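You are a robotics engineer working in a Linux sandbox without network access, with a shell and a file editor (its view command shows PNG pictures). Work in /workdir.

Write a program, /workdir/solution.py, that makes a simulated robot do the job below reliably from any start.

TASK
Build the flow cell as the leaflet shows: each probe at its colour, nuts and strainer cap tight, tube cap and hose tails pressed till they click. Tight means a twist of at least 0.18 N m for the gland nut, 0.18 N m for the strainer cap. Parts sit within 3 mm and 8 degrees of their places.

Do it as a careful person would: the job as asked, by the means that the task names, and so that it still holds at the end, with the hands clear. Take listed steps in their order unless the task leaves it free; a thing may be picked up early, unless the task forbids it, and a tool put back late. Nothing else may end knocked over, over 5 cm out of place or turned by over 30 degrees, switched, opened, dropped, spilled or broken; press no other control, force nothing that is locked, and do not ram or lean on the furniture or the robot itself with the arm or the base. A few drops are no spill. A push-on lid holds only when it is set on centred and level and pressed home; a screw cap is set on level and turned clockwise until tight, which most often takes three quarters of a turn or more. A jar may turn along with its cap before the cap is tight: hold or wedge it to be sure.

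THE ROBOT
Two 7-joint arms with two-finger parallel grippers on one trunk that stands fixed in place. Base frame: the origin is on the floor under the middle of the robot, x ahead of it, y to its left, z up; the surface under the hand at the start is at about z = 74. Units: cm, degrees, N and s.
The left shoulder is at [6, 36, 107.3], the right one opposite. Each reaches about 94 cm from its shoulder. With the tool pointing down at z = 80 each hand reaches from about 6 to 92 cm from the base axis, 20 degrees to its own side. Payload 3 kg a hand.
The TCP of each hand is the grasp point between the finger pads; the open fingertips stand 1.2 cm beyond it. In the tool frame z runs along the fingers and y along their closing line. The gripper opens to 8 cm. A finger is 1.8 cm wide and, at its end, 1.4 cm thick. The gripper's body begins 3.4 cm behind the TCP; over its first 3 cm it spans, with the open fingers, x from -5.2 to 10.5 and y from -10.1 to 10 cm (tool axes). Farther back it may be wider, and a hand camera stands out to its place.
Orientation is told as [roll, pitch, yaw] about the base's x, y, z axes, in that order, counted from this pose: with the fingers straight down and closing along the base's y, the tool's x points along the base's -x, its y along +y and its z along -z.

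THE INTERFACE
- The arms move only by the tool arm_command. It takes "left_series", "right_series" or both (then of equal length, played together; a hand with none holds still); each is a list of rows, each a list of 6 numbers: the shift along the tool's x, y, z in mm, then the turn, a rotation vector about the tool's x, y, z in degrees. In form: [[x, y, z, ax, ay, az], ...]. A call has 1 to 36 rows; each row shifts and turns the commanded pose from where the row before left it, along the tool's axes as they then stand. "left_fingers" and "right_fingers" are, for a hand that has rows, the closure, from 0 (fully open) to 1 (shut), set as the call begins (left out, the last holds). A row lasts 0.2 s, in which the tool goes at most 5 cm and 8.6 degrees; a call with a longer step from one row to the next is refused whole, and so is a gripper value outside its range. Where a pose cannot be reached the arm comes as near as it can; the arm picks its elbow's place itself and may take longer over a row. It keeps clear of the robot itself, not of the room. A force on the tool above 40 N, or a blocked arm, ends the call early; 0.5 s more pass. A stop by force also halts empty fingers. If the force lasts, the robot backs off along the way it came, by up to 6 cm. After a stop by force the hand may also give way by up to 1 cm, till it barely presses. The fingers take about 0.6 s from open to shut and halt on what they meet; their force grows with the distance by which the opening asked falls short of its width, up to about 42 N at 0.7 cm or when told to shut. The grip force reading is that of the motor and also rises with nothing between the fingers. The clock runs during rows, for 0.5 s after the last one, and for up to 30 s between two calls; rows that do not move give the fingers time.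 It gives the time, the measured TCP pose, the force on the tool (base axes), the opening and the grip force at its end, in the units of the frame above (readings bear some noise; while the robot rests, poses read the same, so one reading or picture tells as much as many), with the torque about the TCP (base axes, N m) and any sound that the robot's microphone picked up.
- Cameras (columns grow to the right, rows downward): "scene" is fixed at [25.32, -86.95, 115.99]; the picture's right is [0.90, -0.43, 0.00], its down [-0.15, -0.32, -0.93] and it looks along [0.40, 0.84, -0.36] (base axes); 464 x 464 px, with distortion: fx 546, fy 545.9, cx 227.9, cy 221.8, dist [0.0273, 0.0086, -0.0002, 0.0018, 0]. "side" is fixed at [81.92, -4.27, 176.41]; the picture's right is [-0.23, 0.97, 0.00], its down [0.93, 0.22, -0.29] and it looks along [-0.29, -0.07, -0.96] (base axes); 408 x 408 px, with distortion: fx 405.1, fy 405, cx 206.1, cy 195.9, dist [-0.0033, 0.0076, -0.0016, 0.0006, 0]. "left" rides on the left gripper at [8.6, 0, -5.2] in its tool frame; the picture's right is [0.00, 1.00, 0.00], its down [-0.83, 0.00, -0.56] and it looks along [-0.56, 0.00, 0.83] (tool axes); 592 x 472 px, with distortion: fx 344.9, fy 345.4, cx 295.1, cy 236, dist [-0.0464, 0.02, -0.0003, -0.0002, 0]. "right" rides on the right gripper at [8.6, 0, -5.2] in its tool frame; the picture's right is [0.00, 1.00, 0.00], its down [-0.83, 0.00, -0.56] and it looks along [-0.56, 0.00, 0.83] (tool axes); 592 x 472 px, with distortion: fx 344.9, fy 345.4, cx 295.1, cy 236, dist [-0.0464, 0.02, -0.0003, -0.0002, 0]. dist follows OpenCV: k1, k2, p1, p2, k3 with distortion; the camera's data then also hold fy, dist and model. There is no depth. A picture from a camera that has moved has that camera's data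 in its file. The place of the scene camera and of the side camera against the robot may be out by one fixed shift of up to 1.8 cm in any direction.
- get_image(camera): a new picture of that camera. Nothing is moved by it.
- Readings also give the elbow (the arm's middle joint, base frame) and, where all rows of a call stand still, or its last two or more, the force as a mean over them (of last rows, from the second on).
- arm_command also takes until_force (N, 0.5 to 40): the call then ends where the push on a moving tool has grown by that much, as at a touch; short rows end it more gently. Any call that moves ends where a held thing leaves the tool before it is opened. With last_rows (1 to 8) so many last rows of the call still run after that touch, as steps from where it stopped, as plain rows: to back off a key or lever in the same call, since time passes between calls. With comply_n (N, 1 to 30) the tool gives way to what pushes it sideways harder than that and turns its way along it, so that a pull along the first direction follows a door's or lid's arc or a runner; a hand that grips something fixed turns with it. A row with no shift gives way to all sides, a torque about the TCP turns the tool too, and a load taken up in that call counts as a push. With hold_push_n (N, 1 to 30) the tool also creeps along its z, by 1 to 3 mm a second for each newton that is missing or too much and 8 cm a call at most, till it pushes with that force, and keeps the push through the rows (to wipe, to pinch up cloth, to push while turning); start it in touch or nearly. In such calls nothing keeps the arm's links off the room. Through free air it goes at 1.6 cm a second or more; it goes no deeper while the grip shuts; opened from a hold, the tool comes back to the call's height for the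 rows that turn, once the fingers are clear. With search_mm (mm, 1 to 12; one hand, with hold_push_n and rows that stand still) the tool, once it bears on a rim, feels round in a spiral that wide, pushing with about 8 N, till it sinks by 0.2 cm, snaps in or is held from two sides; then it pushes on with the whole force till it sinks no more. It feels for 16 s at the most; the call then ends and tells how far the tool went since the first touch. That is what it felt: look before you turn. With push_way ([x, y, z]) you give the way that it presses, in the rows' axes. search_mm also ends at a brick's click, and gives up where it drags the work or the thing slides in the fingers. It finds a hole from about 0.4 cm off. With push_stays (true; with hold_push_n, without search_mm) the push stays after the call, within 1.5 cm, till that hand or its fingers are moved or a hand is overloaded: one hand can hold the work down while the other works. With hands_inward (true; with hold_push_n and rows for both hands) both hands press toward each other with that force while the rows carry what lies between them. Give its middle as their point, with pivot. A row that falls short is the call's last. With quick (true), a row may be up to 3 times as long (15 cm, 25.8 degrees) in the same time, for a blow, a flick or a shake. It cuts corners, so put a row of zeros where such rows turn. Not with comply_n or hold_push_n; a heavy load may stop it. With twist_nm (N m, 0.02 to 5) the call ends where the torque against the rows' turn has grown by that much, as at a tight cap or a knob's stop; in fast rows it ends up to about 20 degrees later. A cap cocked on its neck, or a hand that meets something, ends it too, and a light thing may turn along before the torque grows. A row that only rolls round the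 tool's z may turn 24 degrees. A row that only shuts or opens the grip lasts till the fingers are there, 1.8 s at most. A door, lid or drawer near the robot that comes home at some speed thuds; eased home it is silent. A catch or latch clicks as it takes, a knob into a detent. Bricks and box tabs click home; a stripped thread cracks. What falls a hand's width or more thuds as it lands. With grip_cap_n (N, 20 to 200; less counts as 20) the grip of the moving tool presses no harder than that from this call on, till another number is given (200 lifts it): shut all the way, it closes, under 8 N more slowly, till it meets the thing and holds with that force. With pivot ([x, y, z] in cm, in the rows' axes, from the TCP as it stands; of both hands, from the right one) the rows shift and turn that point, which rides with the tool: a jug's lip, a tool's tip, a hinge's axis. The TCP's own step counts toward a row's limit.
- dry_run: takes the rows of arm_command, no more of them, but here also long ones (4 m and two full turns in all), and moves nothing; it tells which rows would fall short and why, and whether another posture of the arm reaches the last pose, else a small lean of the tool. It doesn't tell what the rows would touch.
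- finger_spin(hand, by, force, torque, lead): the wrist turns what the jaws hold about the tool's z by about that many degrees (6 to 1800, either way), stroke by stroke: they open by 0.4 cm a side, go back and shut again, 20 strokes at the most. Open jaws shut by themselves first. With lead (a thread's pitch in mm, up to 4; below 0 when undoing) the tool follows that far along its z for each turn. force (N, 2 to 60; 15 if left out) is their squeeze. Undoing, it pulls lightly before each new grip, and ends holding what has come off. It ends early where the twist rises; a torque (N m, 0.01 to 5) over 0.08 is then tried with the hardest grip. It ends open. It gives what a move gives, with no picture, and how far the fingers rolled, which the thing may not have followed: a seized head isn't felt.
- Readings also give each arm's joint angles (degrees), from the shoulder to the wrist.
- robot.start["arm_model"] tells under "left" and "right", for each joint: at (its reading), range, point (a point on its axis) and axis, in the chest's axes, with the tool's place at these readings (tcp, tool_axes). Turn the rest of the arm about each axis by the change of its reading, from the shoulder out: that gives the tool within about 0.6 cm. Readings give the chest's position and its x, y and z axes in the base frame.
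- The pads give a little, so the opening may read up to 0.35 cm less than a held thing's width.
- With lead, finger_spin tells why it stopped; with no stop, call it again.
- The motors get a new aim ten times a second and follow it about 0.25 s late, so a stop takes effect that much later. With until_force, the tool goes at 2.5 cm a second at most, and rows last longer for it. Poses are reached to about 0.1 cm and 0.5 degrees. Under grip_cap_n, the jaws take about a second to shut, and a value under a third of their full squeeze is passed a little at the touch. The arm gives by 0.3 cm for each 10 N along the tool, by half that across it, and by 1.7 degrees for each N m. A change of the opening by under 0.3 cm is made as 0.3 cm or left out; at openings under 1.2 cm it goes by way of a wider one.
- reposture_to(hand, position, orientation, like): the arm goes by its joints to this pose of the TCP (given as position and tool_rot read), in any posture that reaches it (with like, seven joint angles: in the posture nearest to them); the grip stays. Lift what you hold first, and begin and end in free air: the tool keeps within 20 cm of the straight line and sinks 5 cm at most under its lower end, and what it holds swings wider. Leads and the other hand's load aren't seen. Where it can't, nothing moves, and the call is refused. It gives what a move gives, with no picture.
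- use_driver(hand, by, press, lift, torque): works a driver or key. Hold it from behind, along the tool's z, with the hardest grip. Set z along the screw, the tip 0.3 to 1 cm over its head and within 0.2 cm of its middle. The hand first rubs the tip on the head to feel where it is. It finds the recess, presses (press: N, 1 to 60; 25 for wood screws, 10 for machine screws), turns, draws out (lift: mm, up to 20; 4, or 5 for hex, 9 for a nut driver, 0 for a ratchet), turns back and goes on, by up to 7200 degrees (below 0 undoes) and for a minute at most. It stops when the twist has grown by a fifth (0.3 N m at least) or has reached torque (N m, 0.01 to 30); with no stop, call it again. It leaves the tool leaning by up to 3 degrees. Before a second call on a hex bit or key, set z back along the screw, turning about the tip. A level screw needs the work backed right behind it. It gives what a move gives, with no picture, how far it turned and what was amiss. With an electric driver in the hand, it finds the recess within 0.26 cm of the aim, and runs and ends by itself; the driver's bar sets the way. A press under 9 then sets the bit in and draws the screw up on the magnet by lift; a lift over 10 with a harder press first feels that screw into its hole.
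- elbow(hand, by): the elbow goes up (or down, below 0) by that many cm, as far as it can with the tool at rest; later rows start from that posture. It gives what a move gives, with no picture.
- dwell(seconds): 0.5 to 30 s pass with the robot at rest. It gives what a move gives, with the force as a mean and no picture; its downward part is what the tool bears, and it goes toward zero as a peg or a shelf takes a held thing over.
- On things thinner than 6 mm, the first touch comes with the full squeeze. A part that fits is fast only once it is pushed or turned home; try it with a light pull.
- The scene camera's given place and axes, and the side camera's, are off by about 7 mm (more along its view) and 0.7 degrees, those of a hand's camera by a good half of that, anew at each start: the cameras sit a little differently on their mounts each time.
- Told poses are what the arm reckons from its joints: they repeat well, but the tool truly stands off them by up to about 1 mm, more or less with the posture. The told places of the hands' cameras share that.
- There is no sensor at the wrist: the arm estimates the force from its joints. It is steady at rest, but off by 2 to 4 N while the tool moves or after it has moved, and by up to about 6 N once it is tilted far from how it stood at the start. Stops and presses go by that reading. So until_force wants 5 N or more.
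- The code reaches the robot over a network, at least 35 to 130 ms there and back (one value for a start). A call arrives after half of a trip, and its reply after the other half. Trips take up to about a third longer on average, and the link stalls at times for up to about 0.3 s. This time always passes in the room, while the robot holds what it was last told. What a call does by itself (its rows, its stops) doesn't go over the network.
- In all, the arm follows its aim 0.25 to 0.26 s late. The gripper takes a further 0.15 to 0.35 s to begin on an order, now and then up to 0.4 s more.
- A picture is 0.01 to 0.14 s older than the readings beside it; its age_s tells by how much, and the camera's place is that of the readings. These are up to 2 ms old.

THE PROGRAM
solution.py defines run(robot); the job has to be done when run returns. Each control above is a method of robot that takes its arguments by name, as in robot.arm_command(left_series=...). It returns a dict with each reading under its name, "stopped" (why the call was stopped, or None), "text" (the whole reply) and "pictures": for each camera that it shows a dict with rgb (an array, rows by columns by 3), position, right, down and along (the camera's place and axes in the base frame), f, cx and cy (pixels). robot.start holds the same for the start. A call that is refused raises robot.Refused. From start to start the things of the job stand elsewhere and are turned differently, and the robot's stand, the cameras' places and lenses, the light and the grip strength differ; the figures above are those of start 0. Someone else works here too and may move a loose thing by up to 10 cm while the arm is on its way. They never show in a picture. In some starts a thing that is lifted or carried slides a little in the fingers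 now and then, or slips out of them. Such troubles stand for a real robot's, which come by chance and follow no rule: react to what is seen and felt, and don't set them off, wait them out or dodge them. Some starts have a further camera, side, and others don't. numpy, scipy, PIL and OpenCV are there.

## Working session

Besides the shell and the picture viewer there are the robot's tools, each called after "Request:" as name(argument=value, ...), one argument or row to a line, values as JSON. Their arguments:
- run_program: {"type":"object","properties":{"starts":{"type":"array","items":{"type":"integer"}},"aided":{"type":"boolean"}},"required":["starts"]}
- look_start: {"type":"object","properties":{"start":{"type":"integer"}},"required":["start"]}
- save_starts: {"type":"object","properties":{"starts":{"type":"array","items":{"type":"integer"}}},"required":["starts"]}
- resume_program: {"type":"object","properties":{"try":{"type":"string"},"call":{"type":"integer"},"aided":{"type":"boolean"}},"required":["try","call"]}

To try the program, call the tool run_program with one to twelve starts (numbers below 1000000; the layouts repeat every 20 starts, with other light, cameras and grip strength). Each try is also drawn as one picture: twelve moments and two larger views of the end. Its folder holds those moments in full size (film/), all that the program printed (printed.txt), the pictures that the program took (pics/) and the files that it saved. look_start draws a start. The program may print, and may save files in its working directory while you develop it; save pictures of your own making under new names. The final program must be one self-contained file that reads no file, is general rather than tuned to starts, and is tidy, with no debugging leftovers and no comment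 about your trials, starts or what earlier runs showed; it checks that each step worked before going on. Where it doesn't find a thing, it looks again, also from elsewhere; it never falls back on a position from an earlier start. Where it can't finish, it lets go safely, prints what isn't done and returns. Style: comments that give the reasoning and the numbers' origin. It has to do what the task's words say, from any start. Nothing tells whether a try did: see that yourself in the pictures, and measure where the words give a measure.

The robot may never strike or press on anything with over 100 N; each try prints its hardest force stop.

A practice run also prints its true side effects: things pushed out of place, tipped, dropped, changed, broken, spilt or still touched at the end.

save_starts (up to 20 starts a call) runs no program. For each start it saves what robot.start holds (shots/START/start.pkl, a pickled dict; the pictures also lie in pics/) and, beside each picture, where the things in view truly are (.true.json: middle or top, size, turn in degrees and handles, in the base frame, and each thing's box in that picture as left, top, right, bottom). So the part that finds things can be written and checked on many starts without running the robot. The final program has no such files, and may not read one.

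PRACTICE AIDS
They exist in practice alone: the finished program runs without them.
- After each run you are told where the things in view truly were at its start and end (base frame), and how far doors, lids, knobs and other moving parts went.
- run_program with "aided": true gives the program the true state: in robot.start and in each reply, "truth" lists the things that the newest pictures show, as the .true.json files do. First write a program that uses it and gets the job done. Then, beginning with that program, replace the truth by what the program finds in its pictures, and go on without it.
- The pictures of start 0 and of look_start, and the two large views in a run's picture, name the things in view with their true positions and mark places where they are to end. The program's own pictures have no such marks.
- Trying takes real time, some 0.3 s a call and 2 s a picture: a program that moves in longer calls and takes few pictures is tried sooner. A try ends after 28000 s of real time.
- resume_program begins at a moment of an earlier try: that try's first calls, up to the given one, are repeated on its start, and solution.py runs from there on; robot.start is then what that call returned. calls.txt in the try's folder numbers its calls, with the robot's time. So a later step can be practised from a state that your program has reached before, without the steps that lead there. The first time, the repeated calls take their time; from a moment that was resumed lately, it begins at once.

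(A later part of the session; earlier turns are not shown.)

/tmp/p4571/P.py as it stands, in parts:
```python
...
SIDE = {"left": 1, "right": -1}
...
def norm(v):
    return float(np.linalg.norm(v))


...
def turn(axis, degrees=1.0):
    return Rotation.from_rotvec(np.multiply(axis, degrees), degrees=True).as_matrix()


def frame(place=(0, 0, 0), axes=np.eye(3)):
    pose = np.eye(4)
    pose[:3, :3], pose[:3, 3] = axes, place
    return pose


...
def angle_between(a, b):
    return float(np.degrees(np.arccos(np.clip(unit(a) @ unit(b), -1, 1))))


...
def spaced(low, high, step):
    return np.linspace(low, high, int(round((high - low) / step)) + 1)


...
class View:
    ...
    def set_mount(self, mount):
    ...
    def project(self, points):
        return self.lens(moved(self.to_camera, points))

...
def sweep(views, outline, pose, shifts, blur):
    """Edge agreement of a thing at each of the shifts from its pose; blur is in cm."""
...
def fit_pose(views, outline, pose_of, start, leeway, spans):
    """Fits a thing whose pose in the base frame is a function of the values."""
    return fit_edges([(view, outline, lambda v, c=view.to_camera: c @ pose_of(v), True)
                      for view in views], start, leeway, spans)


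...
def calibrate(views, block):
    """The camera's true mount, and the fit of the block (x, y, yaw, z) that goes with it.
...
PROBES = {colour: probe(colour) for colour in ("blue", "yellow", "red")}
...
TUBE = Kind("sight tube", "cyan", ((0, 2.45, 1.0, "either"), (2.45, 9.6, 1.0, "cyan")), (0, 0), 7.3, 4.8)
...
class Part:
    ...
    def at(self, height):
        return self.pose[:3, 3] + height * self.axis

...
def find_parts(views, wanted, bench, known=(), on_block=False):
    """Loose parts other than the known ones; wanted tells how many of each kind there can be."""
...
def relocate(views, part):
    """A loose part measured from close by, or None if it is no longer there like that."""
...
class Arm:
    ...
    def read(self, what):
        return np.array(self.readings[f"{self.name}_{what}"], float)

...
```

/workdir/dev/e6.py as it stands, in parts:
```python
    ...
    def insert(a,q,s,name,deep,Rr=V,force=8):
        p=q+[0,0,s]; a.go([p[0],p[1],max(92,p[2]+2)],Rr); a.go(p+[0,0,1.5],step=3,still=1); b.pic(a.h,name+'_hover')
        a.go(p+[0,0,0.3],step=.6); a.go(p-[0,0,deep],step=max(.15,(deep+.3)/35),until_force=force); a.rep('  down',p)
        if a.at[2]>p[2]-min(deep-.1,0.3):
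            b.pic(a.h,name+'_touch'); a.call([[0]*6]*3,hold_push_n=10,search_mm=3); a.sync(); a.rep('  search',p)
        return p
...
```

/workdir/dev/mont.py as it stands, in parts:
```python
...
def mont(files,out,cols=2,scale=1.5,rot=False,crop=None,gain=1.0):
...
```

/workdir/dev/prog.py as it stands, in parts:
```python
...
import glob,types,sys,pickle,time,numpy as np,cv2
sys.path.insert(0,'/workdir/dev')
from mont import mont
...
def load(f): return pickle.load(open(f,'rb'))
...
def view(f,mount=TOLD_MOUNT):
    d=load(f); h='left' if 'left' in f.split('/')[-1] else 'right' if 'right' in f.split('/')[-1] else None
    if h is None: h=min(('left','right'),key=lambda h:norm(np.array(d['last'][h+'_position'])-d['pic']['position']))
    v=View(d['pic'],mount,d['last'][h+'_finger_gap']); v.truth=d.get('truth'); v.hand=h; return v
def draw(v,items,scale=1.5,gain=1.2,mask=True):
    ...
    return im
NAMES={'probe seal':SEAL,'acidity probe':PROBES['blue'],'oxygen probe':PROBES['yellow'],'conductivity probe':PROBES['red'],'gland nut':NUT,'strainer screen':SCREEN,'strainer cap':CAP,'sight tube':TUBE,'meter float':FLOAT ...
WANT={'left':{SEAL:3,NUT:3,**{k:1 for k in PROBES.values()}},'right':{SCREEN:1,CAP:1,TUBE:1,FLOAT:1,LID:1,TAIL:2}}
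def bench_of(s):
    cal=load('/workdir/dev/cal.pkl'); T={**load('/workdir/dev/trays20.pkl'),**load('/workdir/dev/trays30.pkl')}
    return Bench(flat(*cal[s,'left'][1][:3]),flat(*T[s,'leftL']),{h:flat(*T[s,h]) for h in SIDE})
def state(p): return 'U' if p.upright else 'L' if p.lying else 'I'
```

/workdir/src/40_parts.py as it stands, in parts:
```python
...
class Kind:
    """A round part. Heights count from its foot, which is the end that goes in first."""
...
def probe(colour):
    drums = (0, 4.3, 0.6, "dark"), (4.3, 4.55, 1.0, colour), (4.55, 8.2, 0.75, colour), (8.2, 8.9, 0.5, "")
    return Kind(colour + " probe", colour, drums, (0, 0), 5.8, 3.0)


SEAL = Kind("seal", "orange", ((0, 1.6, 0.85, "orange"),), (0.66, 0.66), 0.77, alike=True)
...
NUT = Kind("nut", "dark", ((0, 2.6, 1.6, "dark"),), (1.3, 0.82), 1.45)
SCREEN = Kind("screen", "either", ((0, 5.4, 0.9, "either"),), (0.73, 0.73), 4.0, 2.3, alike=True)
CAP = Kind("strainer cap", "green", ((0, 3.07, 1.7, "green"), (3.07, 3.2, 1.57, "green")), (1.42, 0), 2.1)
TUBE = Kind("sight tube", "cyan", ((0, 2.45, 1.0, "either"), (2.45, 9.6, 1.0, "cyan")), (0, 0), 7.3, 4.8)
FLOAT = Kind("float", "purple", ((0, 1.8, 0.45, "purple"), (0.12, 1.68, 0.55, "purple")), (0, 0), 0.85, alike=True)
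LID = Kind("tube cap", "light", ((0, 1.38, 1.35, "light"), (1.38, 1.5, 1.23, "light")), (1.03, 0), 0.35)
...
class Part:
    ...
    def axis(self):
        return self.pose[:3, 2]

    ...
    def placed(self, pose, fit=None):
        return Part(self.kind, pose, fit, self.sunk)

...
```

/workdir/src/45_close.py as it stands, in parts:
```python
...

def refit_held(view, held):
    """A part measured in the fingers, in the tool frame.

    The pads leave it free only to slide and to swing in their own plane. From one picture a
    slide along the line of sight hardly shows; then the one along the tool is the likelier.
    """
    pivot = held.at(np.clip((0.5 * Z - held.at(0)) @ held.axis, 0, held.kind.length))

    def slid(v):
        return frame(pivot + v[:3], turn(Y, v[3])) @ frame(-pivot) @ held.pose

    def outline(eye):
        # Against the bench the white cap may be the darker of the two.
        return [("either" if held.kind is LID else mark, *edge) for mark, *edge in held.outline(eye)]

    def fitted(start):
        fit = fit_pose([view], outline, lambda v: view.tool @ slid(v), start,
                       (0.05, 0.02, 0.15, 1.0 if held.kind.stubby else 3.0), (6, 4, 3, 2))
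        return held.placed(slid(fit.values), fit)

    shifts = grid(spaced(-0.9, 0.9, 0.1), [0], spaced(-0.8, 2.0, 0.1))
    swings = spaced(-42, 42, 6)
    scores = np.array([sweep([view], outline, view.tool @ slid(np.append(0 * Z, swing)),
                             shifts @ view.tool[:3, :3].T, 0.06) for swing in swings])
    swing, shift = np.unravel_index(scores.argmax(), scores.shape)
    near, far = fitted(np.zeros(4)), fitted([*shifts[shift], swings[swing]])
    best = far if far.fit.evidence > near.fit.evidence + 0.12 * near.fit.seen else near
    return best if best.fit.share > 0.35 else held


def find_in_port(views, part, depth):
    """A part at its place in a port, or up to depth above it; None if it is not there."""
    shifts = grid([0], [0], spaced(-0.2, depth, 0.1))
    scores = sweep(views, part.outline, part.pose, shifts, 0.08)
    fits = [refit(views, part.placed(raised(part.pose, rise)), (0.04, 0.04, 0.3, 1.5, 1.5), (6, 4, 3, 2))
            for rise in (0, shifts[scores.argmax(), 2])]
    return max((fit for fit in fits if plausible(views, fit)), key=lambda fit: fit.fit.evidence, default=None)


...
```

View /tmp/a.png

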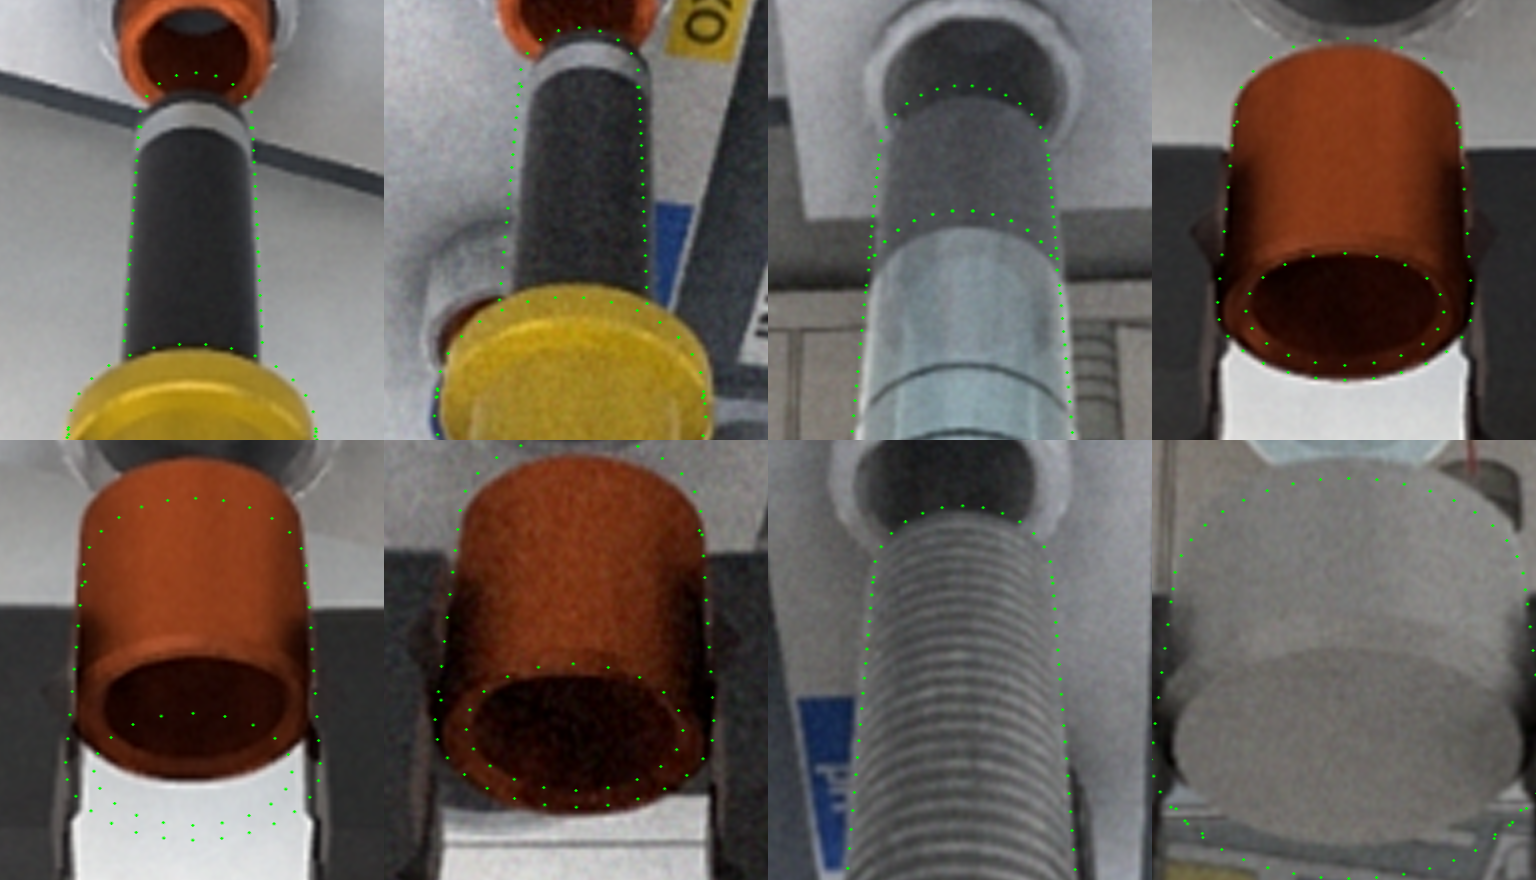

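```bash
cd /workdir && cat dev/t11.py; ls runs/007_start47 runs/007_start48 runs/007_start49 runs/007_start50 | tr '\n' ' '
```

```text
from prog import *
ims=[]; cal={}
for s in (47,48,49,50):
  B=bench_of(s-20)
  for h in SIDE:
    fs=[f'runs/007_start{s}/{h}_s{i}.pkl' for i in range(3)]
    if not glob.glob(fs[0]): continue
    vs=[view(f) for f in fs]
    mt=lambda v: TOLD_MOUNT@frame(v[:3],turn(v[3:6]))
    S=[(v,o,lambda x,t=v.tool,p=p:inverse(t@mt(x))@p,True) for v in vs for o,p in((block_outline,B.block),(lambda e:tray_outline(e,h),B.trays[h]),(leaflet_outline,B.leaflet))]
    f=fit_edges(S,np.zeros(6),[.5]*3+[.7]*3,(12,10,8,6,4,3)); S+=[(v,lambda e:pad_outline(e,8),lambda x:inverse(mt(x)),False) for v in vs]
    f=fit_edges(S,f.values,[.5]*3+[.7]*3,(14,10,8,6,4,3,2)); cal[s,h]=mt(f.values)
    for v in vs: v.set_mount(cal[s,h])
    T={tuple(t['centre']):t for v in vs for t in v.truth if t['name'] in NAMES and NAMES[t['name']] in WANT[h]}.values(); t0=time.time()
    F=find_parts(vs,WANT[h],B); line=f'{s} {h} {f.share:.2f} {time.time()-t0:.0f}s'; used=set()
    for t in T:
        c=sorted([p for p in F if p.kind is NAMES[t['name']] and norm(p.middle-t['centre'])<1.5],key=lambda p:norm(p.middle-t['centre']))
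        if not c: line+=f'\n  MISS {t["name"]} {t["centre"]} {t["tilt"]}'; continue
        p=c[0]; used.add(p); tilt=angle_between(p.axis,Z)
        if t['tilt']>5 or tilt>5: line+=f'\n  {t["name"]} {tilt:.0f}/{t["tilt"]} {p.middle-t["centre"]} {p.fit.share:.2f}'
    for p in F:
        if p not in used: line+=f'\n  +{p.kind.name} {state(p)} {p.middle.round(1)} {p.fit.share:.2f}'
    print(line); ims.append(draw(vs[1],[(p.kind.outline,p.pose) for p in F],1.5,1.2,False)[:560,100:800])
pickle.dump(cal,open('dev/cal7.pkl','wb')); mont(ims,'v/m.png',3,0.9,True)
runs/007_start47: calls.txt film film.png left_s0.pkl left_s1.pkl left_s2.pkl pics printed.txt right_s0.pkl right_s1.pkl right_s2.pkl solution.py start.pk  runs/007_start48: calls.txt film film.png left_p1.pkl left_p10.pkl left_p11.pkl left_p2.pkl left_p4.pkl left_s0.pkl left_s1.pkl left_s2.pkl pics printed.txt right_p13.pkl right_p14.pkl right_p7.pkl right_p8.pkl right_p9.pkl right_s0.pkl right_s1.pkl right_s2.pkl solution.py start.pk  runs/007_start49: calls.txt film film.png left_p1.pkl left_p10.pkl left_p11.pkl left_p2.pkl left_p4.pkl left_s0.pkl left_s1.pkl left_s2.pkl pics printed.txt right_p13.pkl right_p7.pkl right_p8.pkl right_p9.pkl right_s0.pkl right_s1.pkl right_s2.pkl solution.py start.pk  runs/007_start50: calls.txt film film.png left_s0.pkl left_s1.pkl left_s2.pkl pics printed.txt right_s0.pkl right_s1.pkl right_s2.pkl solution.py start.pk 
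```

```bash
cd /workdir && cat > dev/t16.py <<'E'
from prog import *
cal=load('dev/cal7.pkl'); ims=[]
for s in (48,49):
  B=bench_of(s-20)
  for h in SIDE:
    vs=[view(f'runs/007_start{s}/{h}_s{i}.pkl',cal[s,h]) for i in range(3)]
    F=find_parts(vs,WANT[h],B)
    for f in sorted(glob.glob(f'runs/007_start{s}/{h}_p*.pkl')):
        v=view(f,cal[s,h]); p=min(F,key=lambda p:norm((p.middle-v.tool[:3,3])[:2])); q=relocate([v],p)
        print(s,h,p.kind.name,state(p),'->',(q.middle-p.middle,round(angle_between(p.axis,q.axis),1),round(q.fit.share,2)) if q else None)
        if p.kind.stubby: continue
        q=q or p; c=v.project(q.at(1.5)).astype(int); im=draw(v,[(q.outline,q.pose)],4,1.8,False); ims.append(cv2.getRectSubPix(im,(480,440),tuple(map(float,c*4))))
mont(ims,'/tmp/a.png',3,1.0,True)
E
python3 dev/t16.py
```

```text
48 left seal U -> (array([-0.02, -0.03, -0.  ]), 0.4, np.float64(0.78))
48 left nut L -> (array([ 0.08, -0.06, -0.17]), 0.7, np.float64(0.86))
48 left nut L -> (array([-0.  , -0.14,  0.01]), 2.4, np.float64(0.49))
48 left blue probe L -> (array([ 0.11, -0.04, -0.08]), 4.1, np.float64(0.83))
48 left yellow probe L -> (array([ 0.04, -0.04, -0.07]), 3.4, np.float64(0.86))
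48 right strainer cap I -> (array([ 0.  , -0.05, -0.04]), 0.2, np.float64(0.75))
48 right tube cap I -> (array([-0.02, -0.01, -0.02]), 1.0, np.float64(0.85))
48 right screen L -> None
48 right sight tube L -> (array([ 0.03, -0.02, -0.1 ]), 0.3, np.float64(0.66))
48 right strainer cap I -> (array([-0.02, -0.02, -0.03]), 0.2, np.float64(0.76))
49 left seal L -> (array([ 0.05,  0.02, -0.03]), 1.1, np.float64(0.82))
49 left nut L -> (array([0.16, 0.18, 0.01]), 10.0, np.float64(0.47))
49 left nut L -> (array([ 0.03, -0.1 , -0.08]), 0.9, np.float64(0.79))
49 left blue probe L -> (array([0.19, 0.11, 0.02]), 6.8, np.float64(0.85))
49 left yellow probe L -> (array([ 0.12,  0.07, -0.08]), 5.2, np.float64(0.86))
49 right strainer cap L -> (array([ 0.04,  0.08, -0.02]), 1.7, np.float64(0.85))
49 right screen L -> (array([ 0.11, -0.29, -0.01]), 3.2, np.float64(0.6))
49 right sight tube L -> (array([ 0.14, -0.01, -0.03]), 1.0, np.float64(0.7))
49 right float L -> (array([ 0.02,  0.1 , -0.03]), 6.8, np.float64(0.75))
```

View /tmp/a.png

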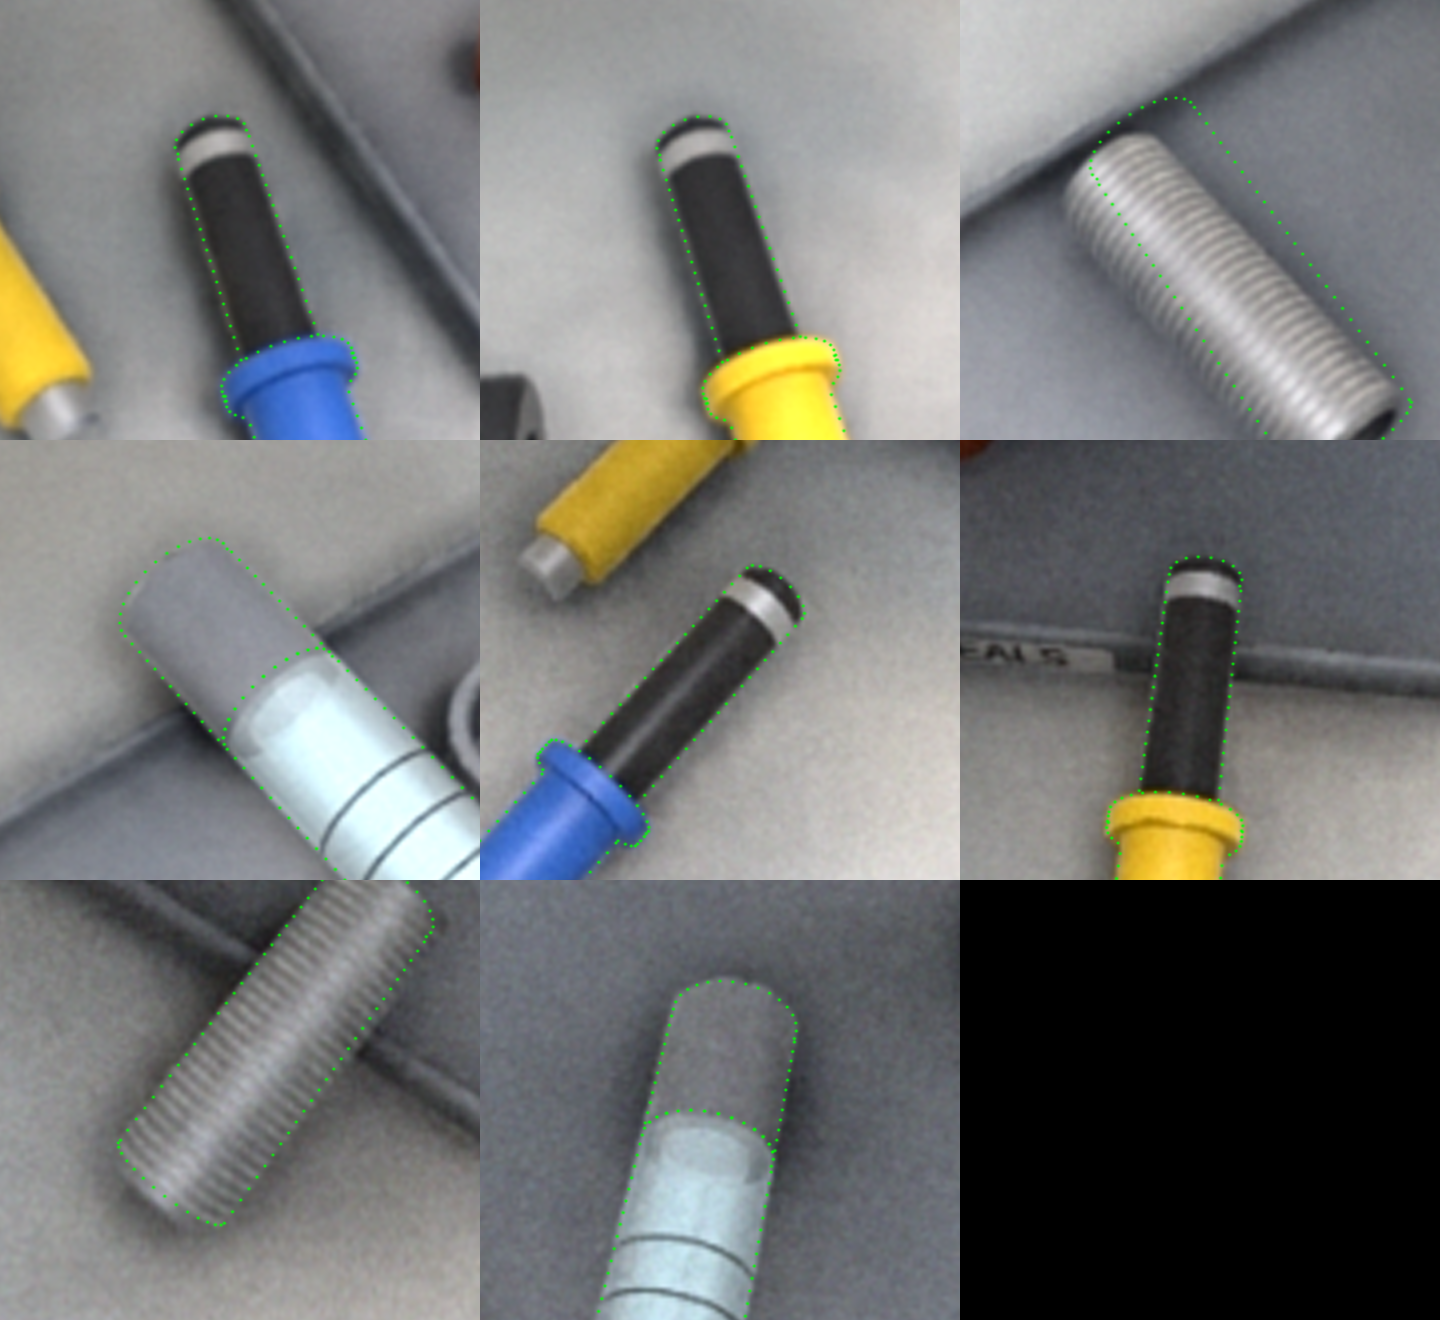

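```bash
cd /workdir && cat > dev/t17.py <<'E'
from prog import *
import dataclasses
V={}
for s in (2,11,17):
    D=f'runs/006_start{s}'; M={}
    for h in SIDE:
        x=load(f'{D}/{h}_cal.pk'); vs=[view(f'{D}/{h}_c{i}.pkl') for i in range(4)]
        M[h]=calibrate(vs,(x[0],x[1],np.degrees(x[2])))[0]
    for n in ('seal0','seal1','seal2','acidity','oxygen','conductivity','tube','screen','nut0','nut1','nut2','cap','lid','float'):
        v=view(f'{D}/{n}_hover.pkl'); v.set_mount(M[v.hand]); V[s,n]=v
pickle.dump(V,open('/tmp/V.pk','wb'))
E
python3 dev/t17.py; cat > /tmp/a.py <<'E'
import sys; sys.path.insert(0,'/workdir/dev')
from prog import *
import dataclasses
V=load('/tmp/V.pk')
def fit(v,k,g):
    held=Part(k,frame((0,0,g),turn(Y,180))); pivot=0.5*Z
    sl=lambda x: frame(pivot+x[:3],turn(Y,x[3]))@frame(-pivot)@held.pose
    f=fit_pose([v],held.outline,lambda x:v.tool@sl(x),np.zeros(4),(.02,.02,.3,3),(9,6,4,3,2)); return np.r_[f.values[2:],f.share]
for c,r in ((.01,.6),(.15,.45),(.25,.4),(.35,.3)):
    R=[]
    for s in (2,11,17):
        for n,col in (('acidity','blue'),('oxygen','yellow'),('conductivity','red')):
            k=PROBES[col]; k=dataclasses.replace(k,drums=((0,c,r,'dark'),(c,4.3,.6,'dark'))+k.drums[-3:]); R.append(fit(V[s,n],k,7))
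    print(c,r); print(np.array(R).T)
for c,r,g in ((.01,1,2.45),(.15,.85,2.45),(.15,.85,2.6),(.01,1,2.6)):
    k=dataclasses.replace(TUBE,drums=((0,c,r,'either'),(c,g,1,'either'),(g,9.6,1,'cyan'))); print(c,r,g,[fit(V[s,'tube'],k,8.5) for s in (2,11,17)])
E
python3 /tmp/a.py
```

```text
0.01 0.6
[[ 0.04  0.1  -0.28  0.01 -0.03 -0.02  0.02  0.07 -0.05]
 [ 0.03  1.35  3.37 -1.6  -1.59 -5.17 -0.96 -0.38 -1.92]
 [ 0.42  0.42  0.5   0.61  0.64  0.69  0.59  0.69  0.81]]
0.15 0.45
[[ 0.03  0.27 -0.18  0.01 -0.04 -0.04  0.02  0.05 -0.07]
 [ 0.75 -4.88 -1.21 -1.27 -0.82 -4.25 -1.29  0.53 -0.96]
 [ 0.48  0.61  0.58  0.74  0.73  0.75  0.63  0.77  0.77]]
0.25 0.4
[[ 0.17  0.26 -0.19  0.09 -0.05 -0.05  0.12  0.16 -0.08]
 [-4.22 -4.38 -0.55 -5.02 -0.46 -3.56 -4.96 -4.04 -0.13]
 [ 0.49  0.6   0.55  0.87  0.71  0.73  0.7   0.79  0.76]]
0.35 0.3
[[ 0.14  0.24 -0.21  0.06  0.03 -0.07  0.1   0.14 -0.1 ]
 [-3.51 -3.64  0.14 -4.29 -4.38 -2.86 -4.3  -3.41  0.55]
 [ 0.49  0.58  0.55  0.88  0.87  0.7   0.71  0.79  0.74]]
0.01 1 2.45 [array([ 0.03, -0.3 ,  0.56]), array([ 0.  , -1.06,  0.66]), array([-0.08, -0.93,  0.62])]
0.15 0.85 2.45 [array([ 0.03, -0.58,  0.49]), array([ 0.  , -1.96,  0.65]), array([-0.08, -1.65,  0.62])]
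0.15 0.85 2.6 [array([0.03, 0.37, 0.54]), array([ 0.  , -0.67,  0.66]), array([-0.09, -0.29,  0.65])]
0.01 1 2.6 [array([ 0.03, -0.2 ,  0.56]), array([ 0.  , -1.03,  0.7 ]), array([-0.08, -0.61,  0.66])]
```

```bash
cd /workdir && cat > /tmp/a.py <<'E'
import sys; sys.path.insert(0,'/workdir/dev')
from prog import *
import dataclasses
V=load('/tmp/V.pk')
def fit(v,k,g):
    held=Part(k,frame((0,0,g),turn(Y,180))); pivot=0.5*Z
    sl=lambda x: frame(pivot+x[:3],turn(Y,x[3]))@frame(-pivot)@held.pose
    f=fit_pose([v],held.outline,lambda x:v.tool@sl(x),np.zeros(4),(.02,.02,.3,3),(9,6,4,3,2)); return np.r_[f.values[2:],f.share]
for c,r,a,b in ((.2,.42,.4,.9),(.2,.42,.45,.95),(.2,.42,.4,1.0),(.25,.42,.45,1.0),(.25,.42,.5,1.0),(.2,.42,.35,.9),(.2,.42,.5,1.1)):
    R=[]
    for s in (2,11,17):
        for n,col in (('acidity','blue'),('oxygen','yellow'),('conductivity','red')):
            k=PROBES[col]; k=dataclasses.replace(k,drums=((0,c,r,'dark'),(c,a,.6,'dark'),(a,b,.6,''),(b,4.3,.6,'dark'))+k.drums[-3:]); R.append(fit(V[s,n],k,7))
    print(c,r,a,b,np.mean(R,0)); print(np.array(R).T)
E
python3 /tmp/a.py
```

```text
0.2 0.42 0.4 0.9 [-0.02 -0.59  0.68]
[[ 0.03  0.12 -0.18  0.   -0.04 -0.04  0.    0.05 -0.07]
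 [ 0.44  0.34 -0.96 -0.57 -0.5  -4.   -0.2   0.64 -0.54]
 [ 0.49  0.51  0.58  0.77  0.77  0.78  0.64  0.78  0.76]]
0.2 0.42 0.45 0.95 [-0.02 -0.29  0.68]
[[ 0.03  0.11 -0.19 -0.01 -0.05 -0.05 -0.    0.04 -0.08]
 [ 0.79  0.69 -0.59 -0.23 -0.26 -3.73  0.11  0.88 -0.25]
 [ 0.52  0.54  0.59  0.77  0.78  0.76  0.65  0.75  0.75]]
0.2 0.42 0.4 1.0 [-0.02 -0.5   0.64]
[[ 0.02  0.11 -0.18 -0.   -0.05 -0.04 -0.    0.05 -0.07]
 [ 0.99  0.84 -1.06 -0.64 -0.56 -4.04  0.06  0.53 -0.59]
 [ 0.49  0.51  0.55  0.74  0.73  0.74  0.6   0.71  0.72]]
0.25 0.42 0.45 1.0 [-0.03 -0.12  0.64]
[[ 0.01  0.1  -0.19 -0.01 -0.05 -0.05 -0.01  0.04 -0.08]
 [ 1.34  1.07 -0.61 -0.23 -0.2  -3.5   0.34  0.9  -0.16]
 [ 0.5   0.51  0.54  0.72  0.72  0.74  0.6   0.71  0.72]]
0.25 0.42 0.5 1.0 [-0.03  0.12  0.66]
[[ 0.01  0.1  -0.2  -0.01 -0.06 -0.06 -0.01  0.03 -0.09]
 [ 1.26  1.05 -0.24  0.18  0.2  -3.35  0.55  1.37  0.1 ]
 [ 0.51  0.52  0.56  0.73  0.74  0.75  0.62  0.74  0.73]]
0.2 0.42 0.35 0.9 [-0.01 -0.96  0.66]
[[ 0.04  0.13 -0.17  0.   -0.03 -0.04  0.01  0.06 -0.07]
 [ 0.19  0.05 -1.36 -1.01 -1.01 -4.11 -0.72  0.06 -0.77]
 [ 0.5   0.5   0.57  0.77  0.76  0.77  0.64  0.73  0.73]]
0.2 0.42 0.5 1.1 [-0.03 -0.11  0.65]
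[[ 0.02  0.1  -0.2  -0.01 -0.06 -0.05 -0.    0.03 -0.08]
 [ 0.94  0.96 -0.43 -0.05 -0.01 -3.6   0.21  1.14 -0.16]
 [ 0.49  0.51  0.54  0.75  0.75  0.73  0.61  0.72  0.72]]
```

```bash
cd /workdir && python3 - <<'E'
def sub(f,a,b,n=1):
    s=open(f).read(); assert s.count(a)>=1,(f,a); open(f,'w').write(s.replace(a,b) if n==0 else s.replace(a,b,n))
sub('src/40_parts.py','''    drums = (0, 4.3, 0.6, "dark"), (4.3, 4.55, 1.0, colour), (4.55, 8.2, 0.75, colour), (8.2, 8.9, 0.5, "")
    return Kind(colour + " probe", colour, drums, (0, 0), 5.8, 3.0)''','''    """A black shaft with a steel band, then a flange and a body in its colour, then a steel plug."""
    shaft = (0, 0.2, 0.42, "dark"), (0.2, 0.45, 0.6, "dark"), (0.45, 0.95, 0.6, ""), (0.95, 4.3, 0.6, "dark")
    head = (4.3, 4.55, 1.0, colour), (4.55, 8.2, 0.75, colour), (8.2, 8.9, 0.5, "")
    return Kind(colour + " probe", colour, shaft + head, (0, 0), 5.8, 3.0)''')
sub('src/40_parts.py','''((0, 2.45, 1.0, "either"), (2.45, 9.6, 1.0, "cyan")), (0, 0), 7.3, 4.8)''','''
            ((0, 0.15, 0.85, "either"), (0.15, 2.6, 1.0, "either"), (2.6, 9.6, 1.0, "cyan")), (0, 0), 7.3, 4.8)''')
sub('src/40_parts.py','"cyan", \n','"cyan",\n')
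s=open('src/45_close.py').read()
a=s.index('def refit_held'); b=s.index('def find_in_port')
s=s[:a]+'''def refit_held(view, held):
    """A part measured in the fingers, in the tool frame.

    The pads leave it free only to slide and to swing in their own plane. A slide along the
    line of sight hardly shows in one picture, so it is taken to slide the way it hangs.
    """
    pivot = held.at(np.clip((0.5 * Z - held.at(0)) @ held.axis, 0, held.kind.length))
    down = -view.tool[2, :3]
    # The pads shade the part's sides, so a strip of 0.25 beside each is left out.
    view = copy(view)
    view.gap -= 0.5
    view.set_mount(view.mount)

    def slid(v):
        return frame(pivot + v[0] * down + v[1] * np.cross(Y, down) + v[2] * Y, turn(Y, v[3])) @ frame(-pivot) @ held.pose

    def outline(eye):
        # Against the bench the white cap may be the darker of the two.
        return [("either" if held.kind is LID else mark, *edge) for mark, *edge in held.outline(eye)]

    def fitted(slide, swing):
        leeway = (0.3, 0.02, 0.02, 1) if held.kind.stubby else (0.3, 0.03 + 0.1 * abs(held.axis[0]), 0.02, 3)
        fit = fit_pose([view], outline, lambda v: view.tool @ slid(v), (slide, 0, 0, swing), leeway, (6, 4, 3, 2))
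        return held.placed(slid(fit.values), fit)

    slides, swings = spaced(-0.8, 2.0, 0.05), spaced(-30, 30, 3)
    scores = np.array([sweep([view], outline, view.tool @ slid((0, 0, 0, swing)), -slides[:, None] * Z, 0.06)
                       for swing in swings])
    swing, slide = np.unravel_index(scores.argmax(), scores.shape)
    # The plainer explanation stands unless the next one is clearly better.
    best = fitted(0, 0)
    for other in (fitted(slides[scores[len(swings) // 2].argmax()], 0), fitted(slides[slide], swings[swing])):
        if other.fit.evidence > best.fit.evidence + 0.1 * best.fit.seen:
            best = other
    return best if best.fit.share > 0.35 else held


'''+s[b:]
open('src/45_close.py','w').write(s)
E
cat > /tmp/a.py <<'E'
import sys; sys.path.insert(0,'/workdir/dev')
from prog import *
V=load('/tmp/V.pk')
G=dict(seal0=(SEAL,1.9),seal1=(SEAL,1.9),seal2=(SEAL,1.9),acidity=(PROBES['blue'],7),oxygen=(PROBES['yellow'],7),conductivity=(PROBES['red'],7),tube=(TUBE,8.5),screen=(SCREEN,5.6),nut0=(NUT,3.1),nut1=(NUT,3.1),nut2=(NUT,3.1),cap=(CAP,3.7),lid=(LID,1.55),float=(FLOAT,2.1))
ims=[]
for n,(k,g) in G.items():
    line=f'{n:12s}'
    for s in (2,11,17):
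        v=V[s,n]; held=Part(k,frame((0,0,g),turn(Y,180))); t=time.time(); H=refit_held(v,held)
        line+=f' | {H.at(0)-held.at(0)} {np.degrees(np.arctan2(H.axis[0],-H.axis[2])):5.1f} {H.fit.share if H.fit else -1:.2f}'
    print(line, round(time.time()-t,2))
E
python3 /tmp/a.py
```

```text
seal0        | [ 0.    0.01 -0.17]  -0.1 0.57 | [-0.02 -0.   -0.01]   0.5 0.60 | [-0.   -0.   -0.13]   0.0 0.54 0.08
seal1        | [-0.01 -0.    0.42]   0.4 0.69 | [-0.01 -0.01  0.42]   0.2 0.67 | [-0.01  0.01  0.36]   0.3 0.71 0.08
seal2        | [-0.01 -0.   -0.03]   0.4 0.55 | [-0.08  0.   -0.17]   3.3 0.66 | [0. 0. 0.]   0.0 -1.00 0.06
acidity      | [0.1  0.05 0.02]  -0.8 0.53 | [-0.02 -0.01 -0.02]   0.2 0.80 | [ 0.02  0.05 -0.01]  -0.1 0.66 0.16
oxygen       | [0.07 0.04 0.12]  -0.6 0.53 | [-0.03 -0.02 -0.05]   0.2 0.81 | [0.1  0.01 0.05]  -0.8 0.77 0.17
conductivity | [-0.07  0.   -0.19]   0.6 0.64 | [-0.43  0.03 -0.06]   3.7 0.77 | [-0.03  0.03 -0.08]   0.2 0.78 0.15
tube         | [ 0.06 -0.02  0.02]  -0.4 0.56 | [-0.09 -0.02 -0.  ]   0.6 0.65 | [-0.03  0.04 -0.09]   0.2 0.67 0.11
screen       | [-0.03 -0.01  0.05]   0.4 0.69 | [ 0.02 -0.02  0.44]  -0.2 0.52 | [-0.02 -0.    0.  ]   0.2 0.58 0.08
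nut0         | [-0.07 -0.01 -0.02]   1.1 0.71 | [-0.01 -0.    0.02]  -0.2 0.78 | [ 0.07 -0.02 -0.09]  -1.6 0.48 0.11
nut1         | [ 0.04 -0.01  0.14]  -0.6 0.73 | [-0.02 -0.   -0.06]   0.2 0.80 | [-0.08  0.   -0.03]   1.4 0.60 0.1
nut2         | [0. 0. 0.]   0.0 -1.00 | [-0.02 -0.01 -0.07]   0.1 0.85 | [0.04 0.   0.15]  -0.7 0.83 0.1
cap          | [-0.09 -0.02 -0.06]   1.3 0.77 | [0. 0. 0.]   0.0 -1.00 | [0.05 0.   0.15]  -0.7 0.78 0.08
lid          | [ 0.   -0.    0.13]   0.0 0.77 | [ 0.01 -0.    0.25]  -0.5 0.87 | [0.   0.   0.23]  -0.2 0.57 0.06
float        | [-0.   -0.01 -0.02]   0.1 0.80 | [-0.   -0.01  0.02]   0.1 0.72 | [-0.    0.01 -0.12]   0.1 0.75 0.07
```

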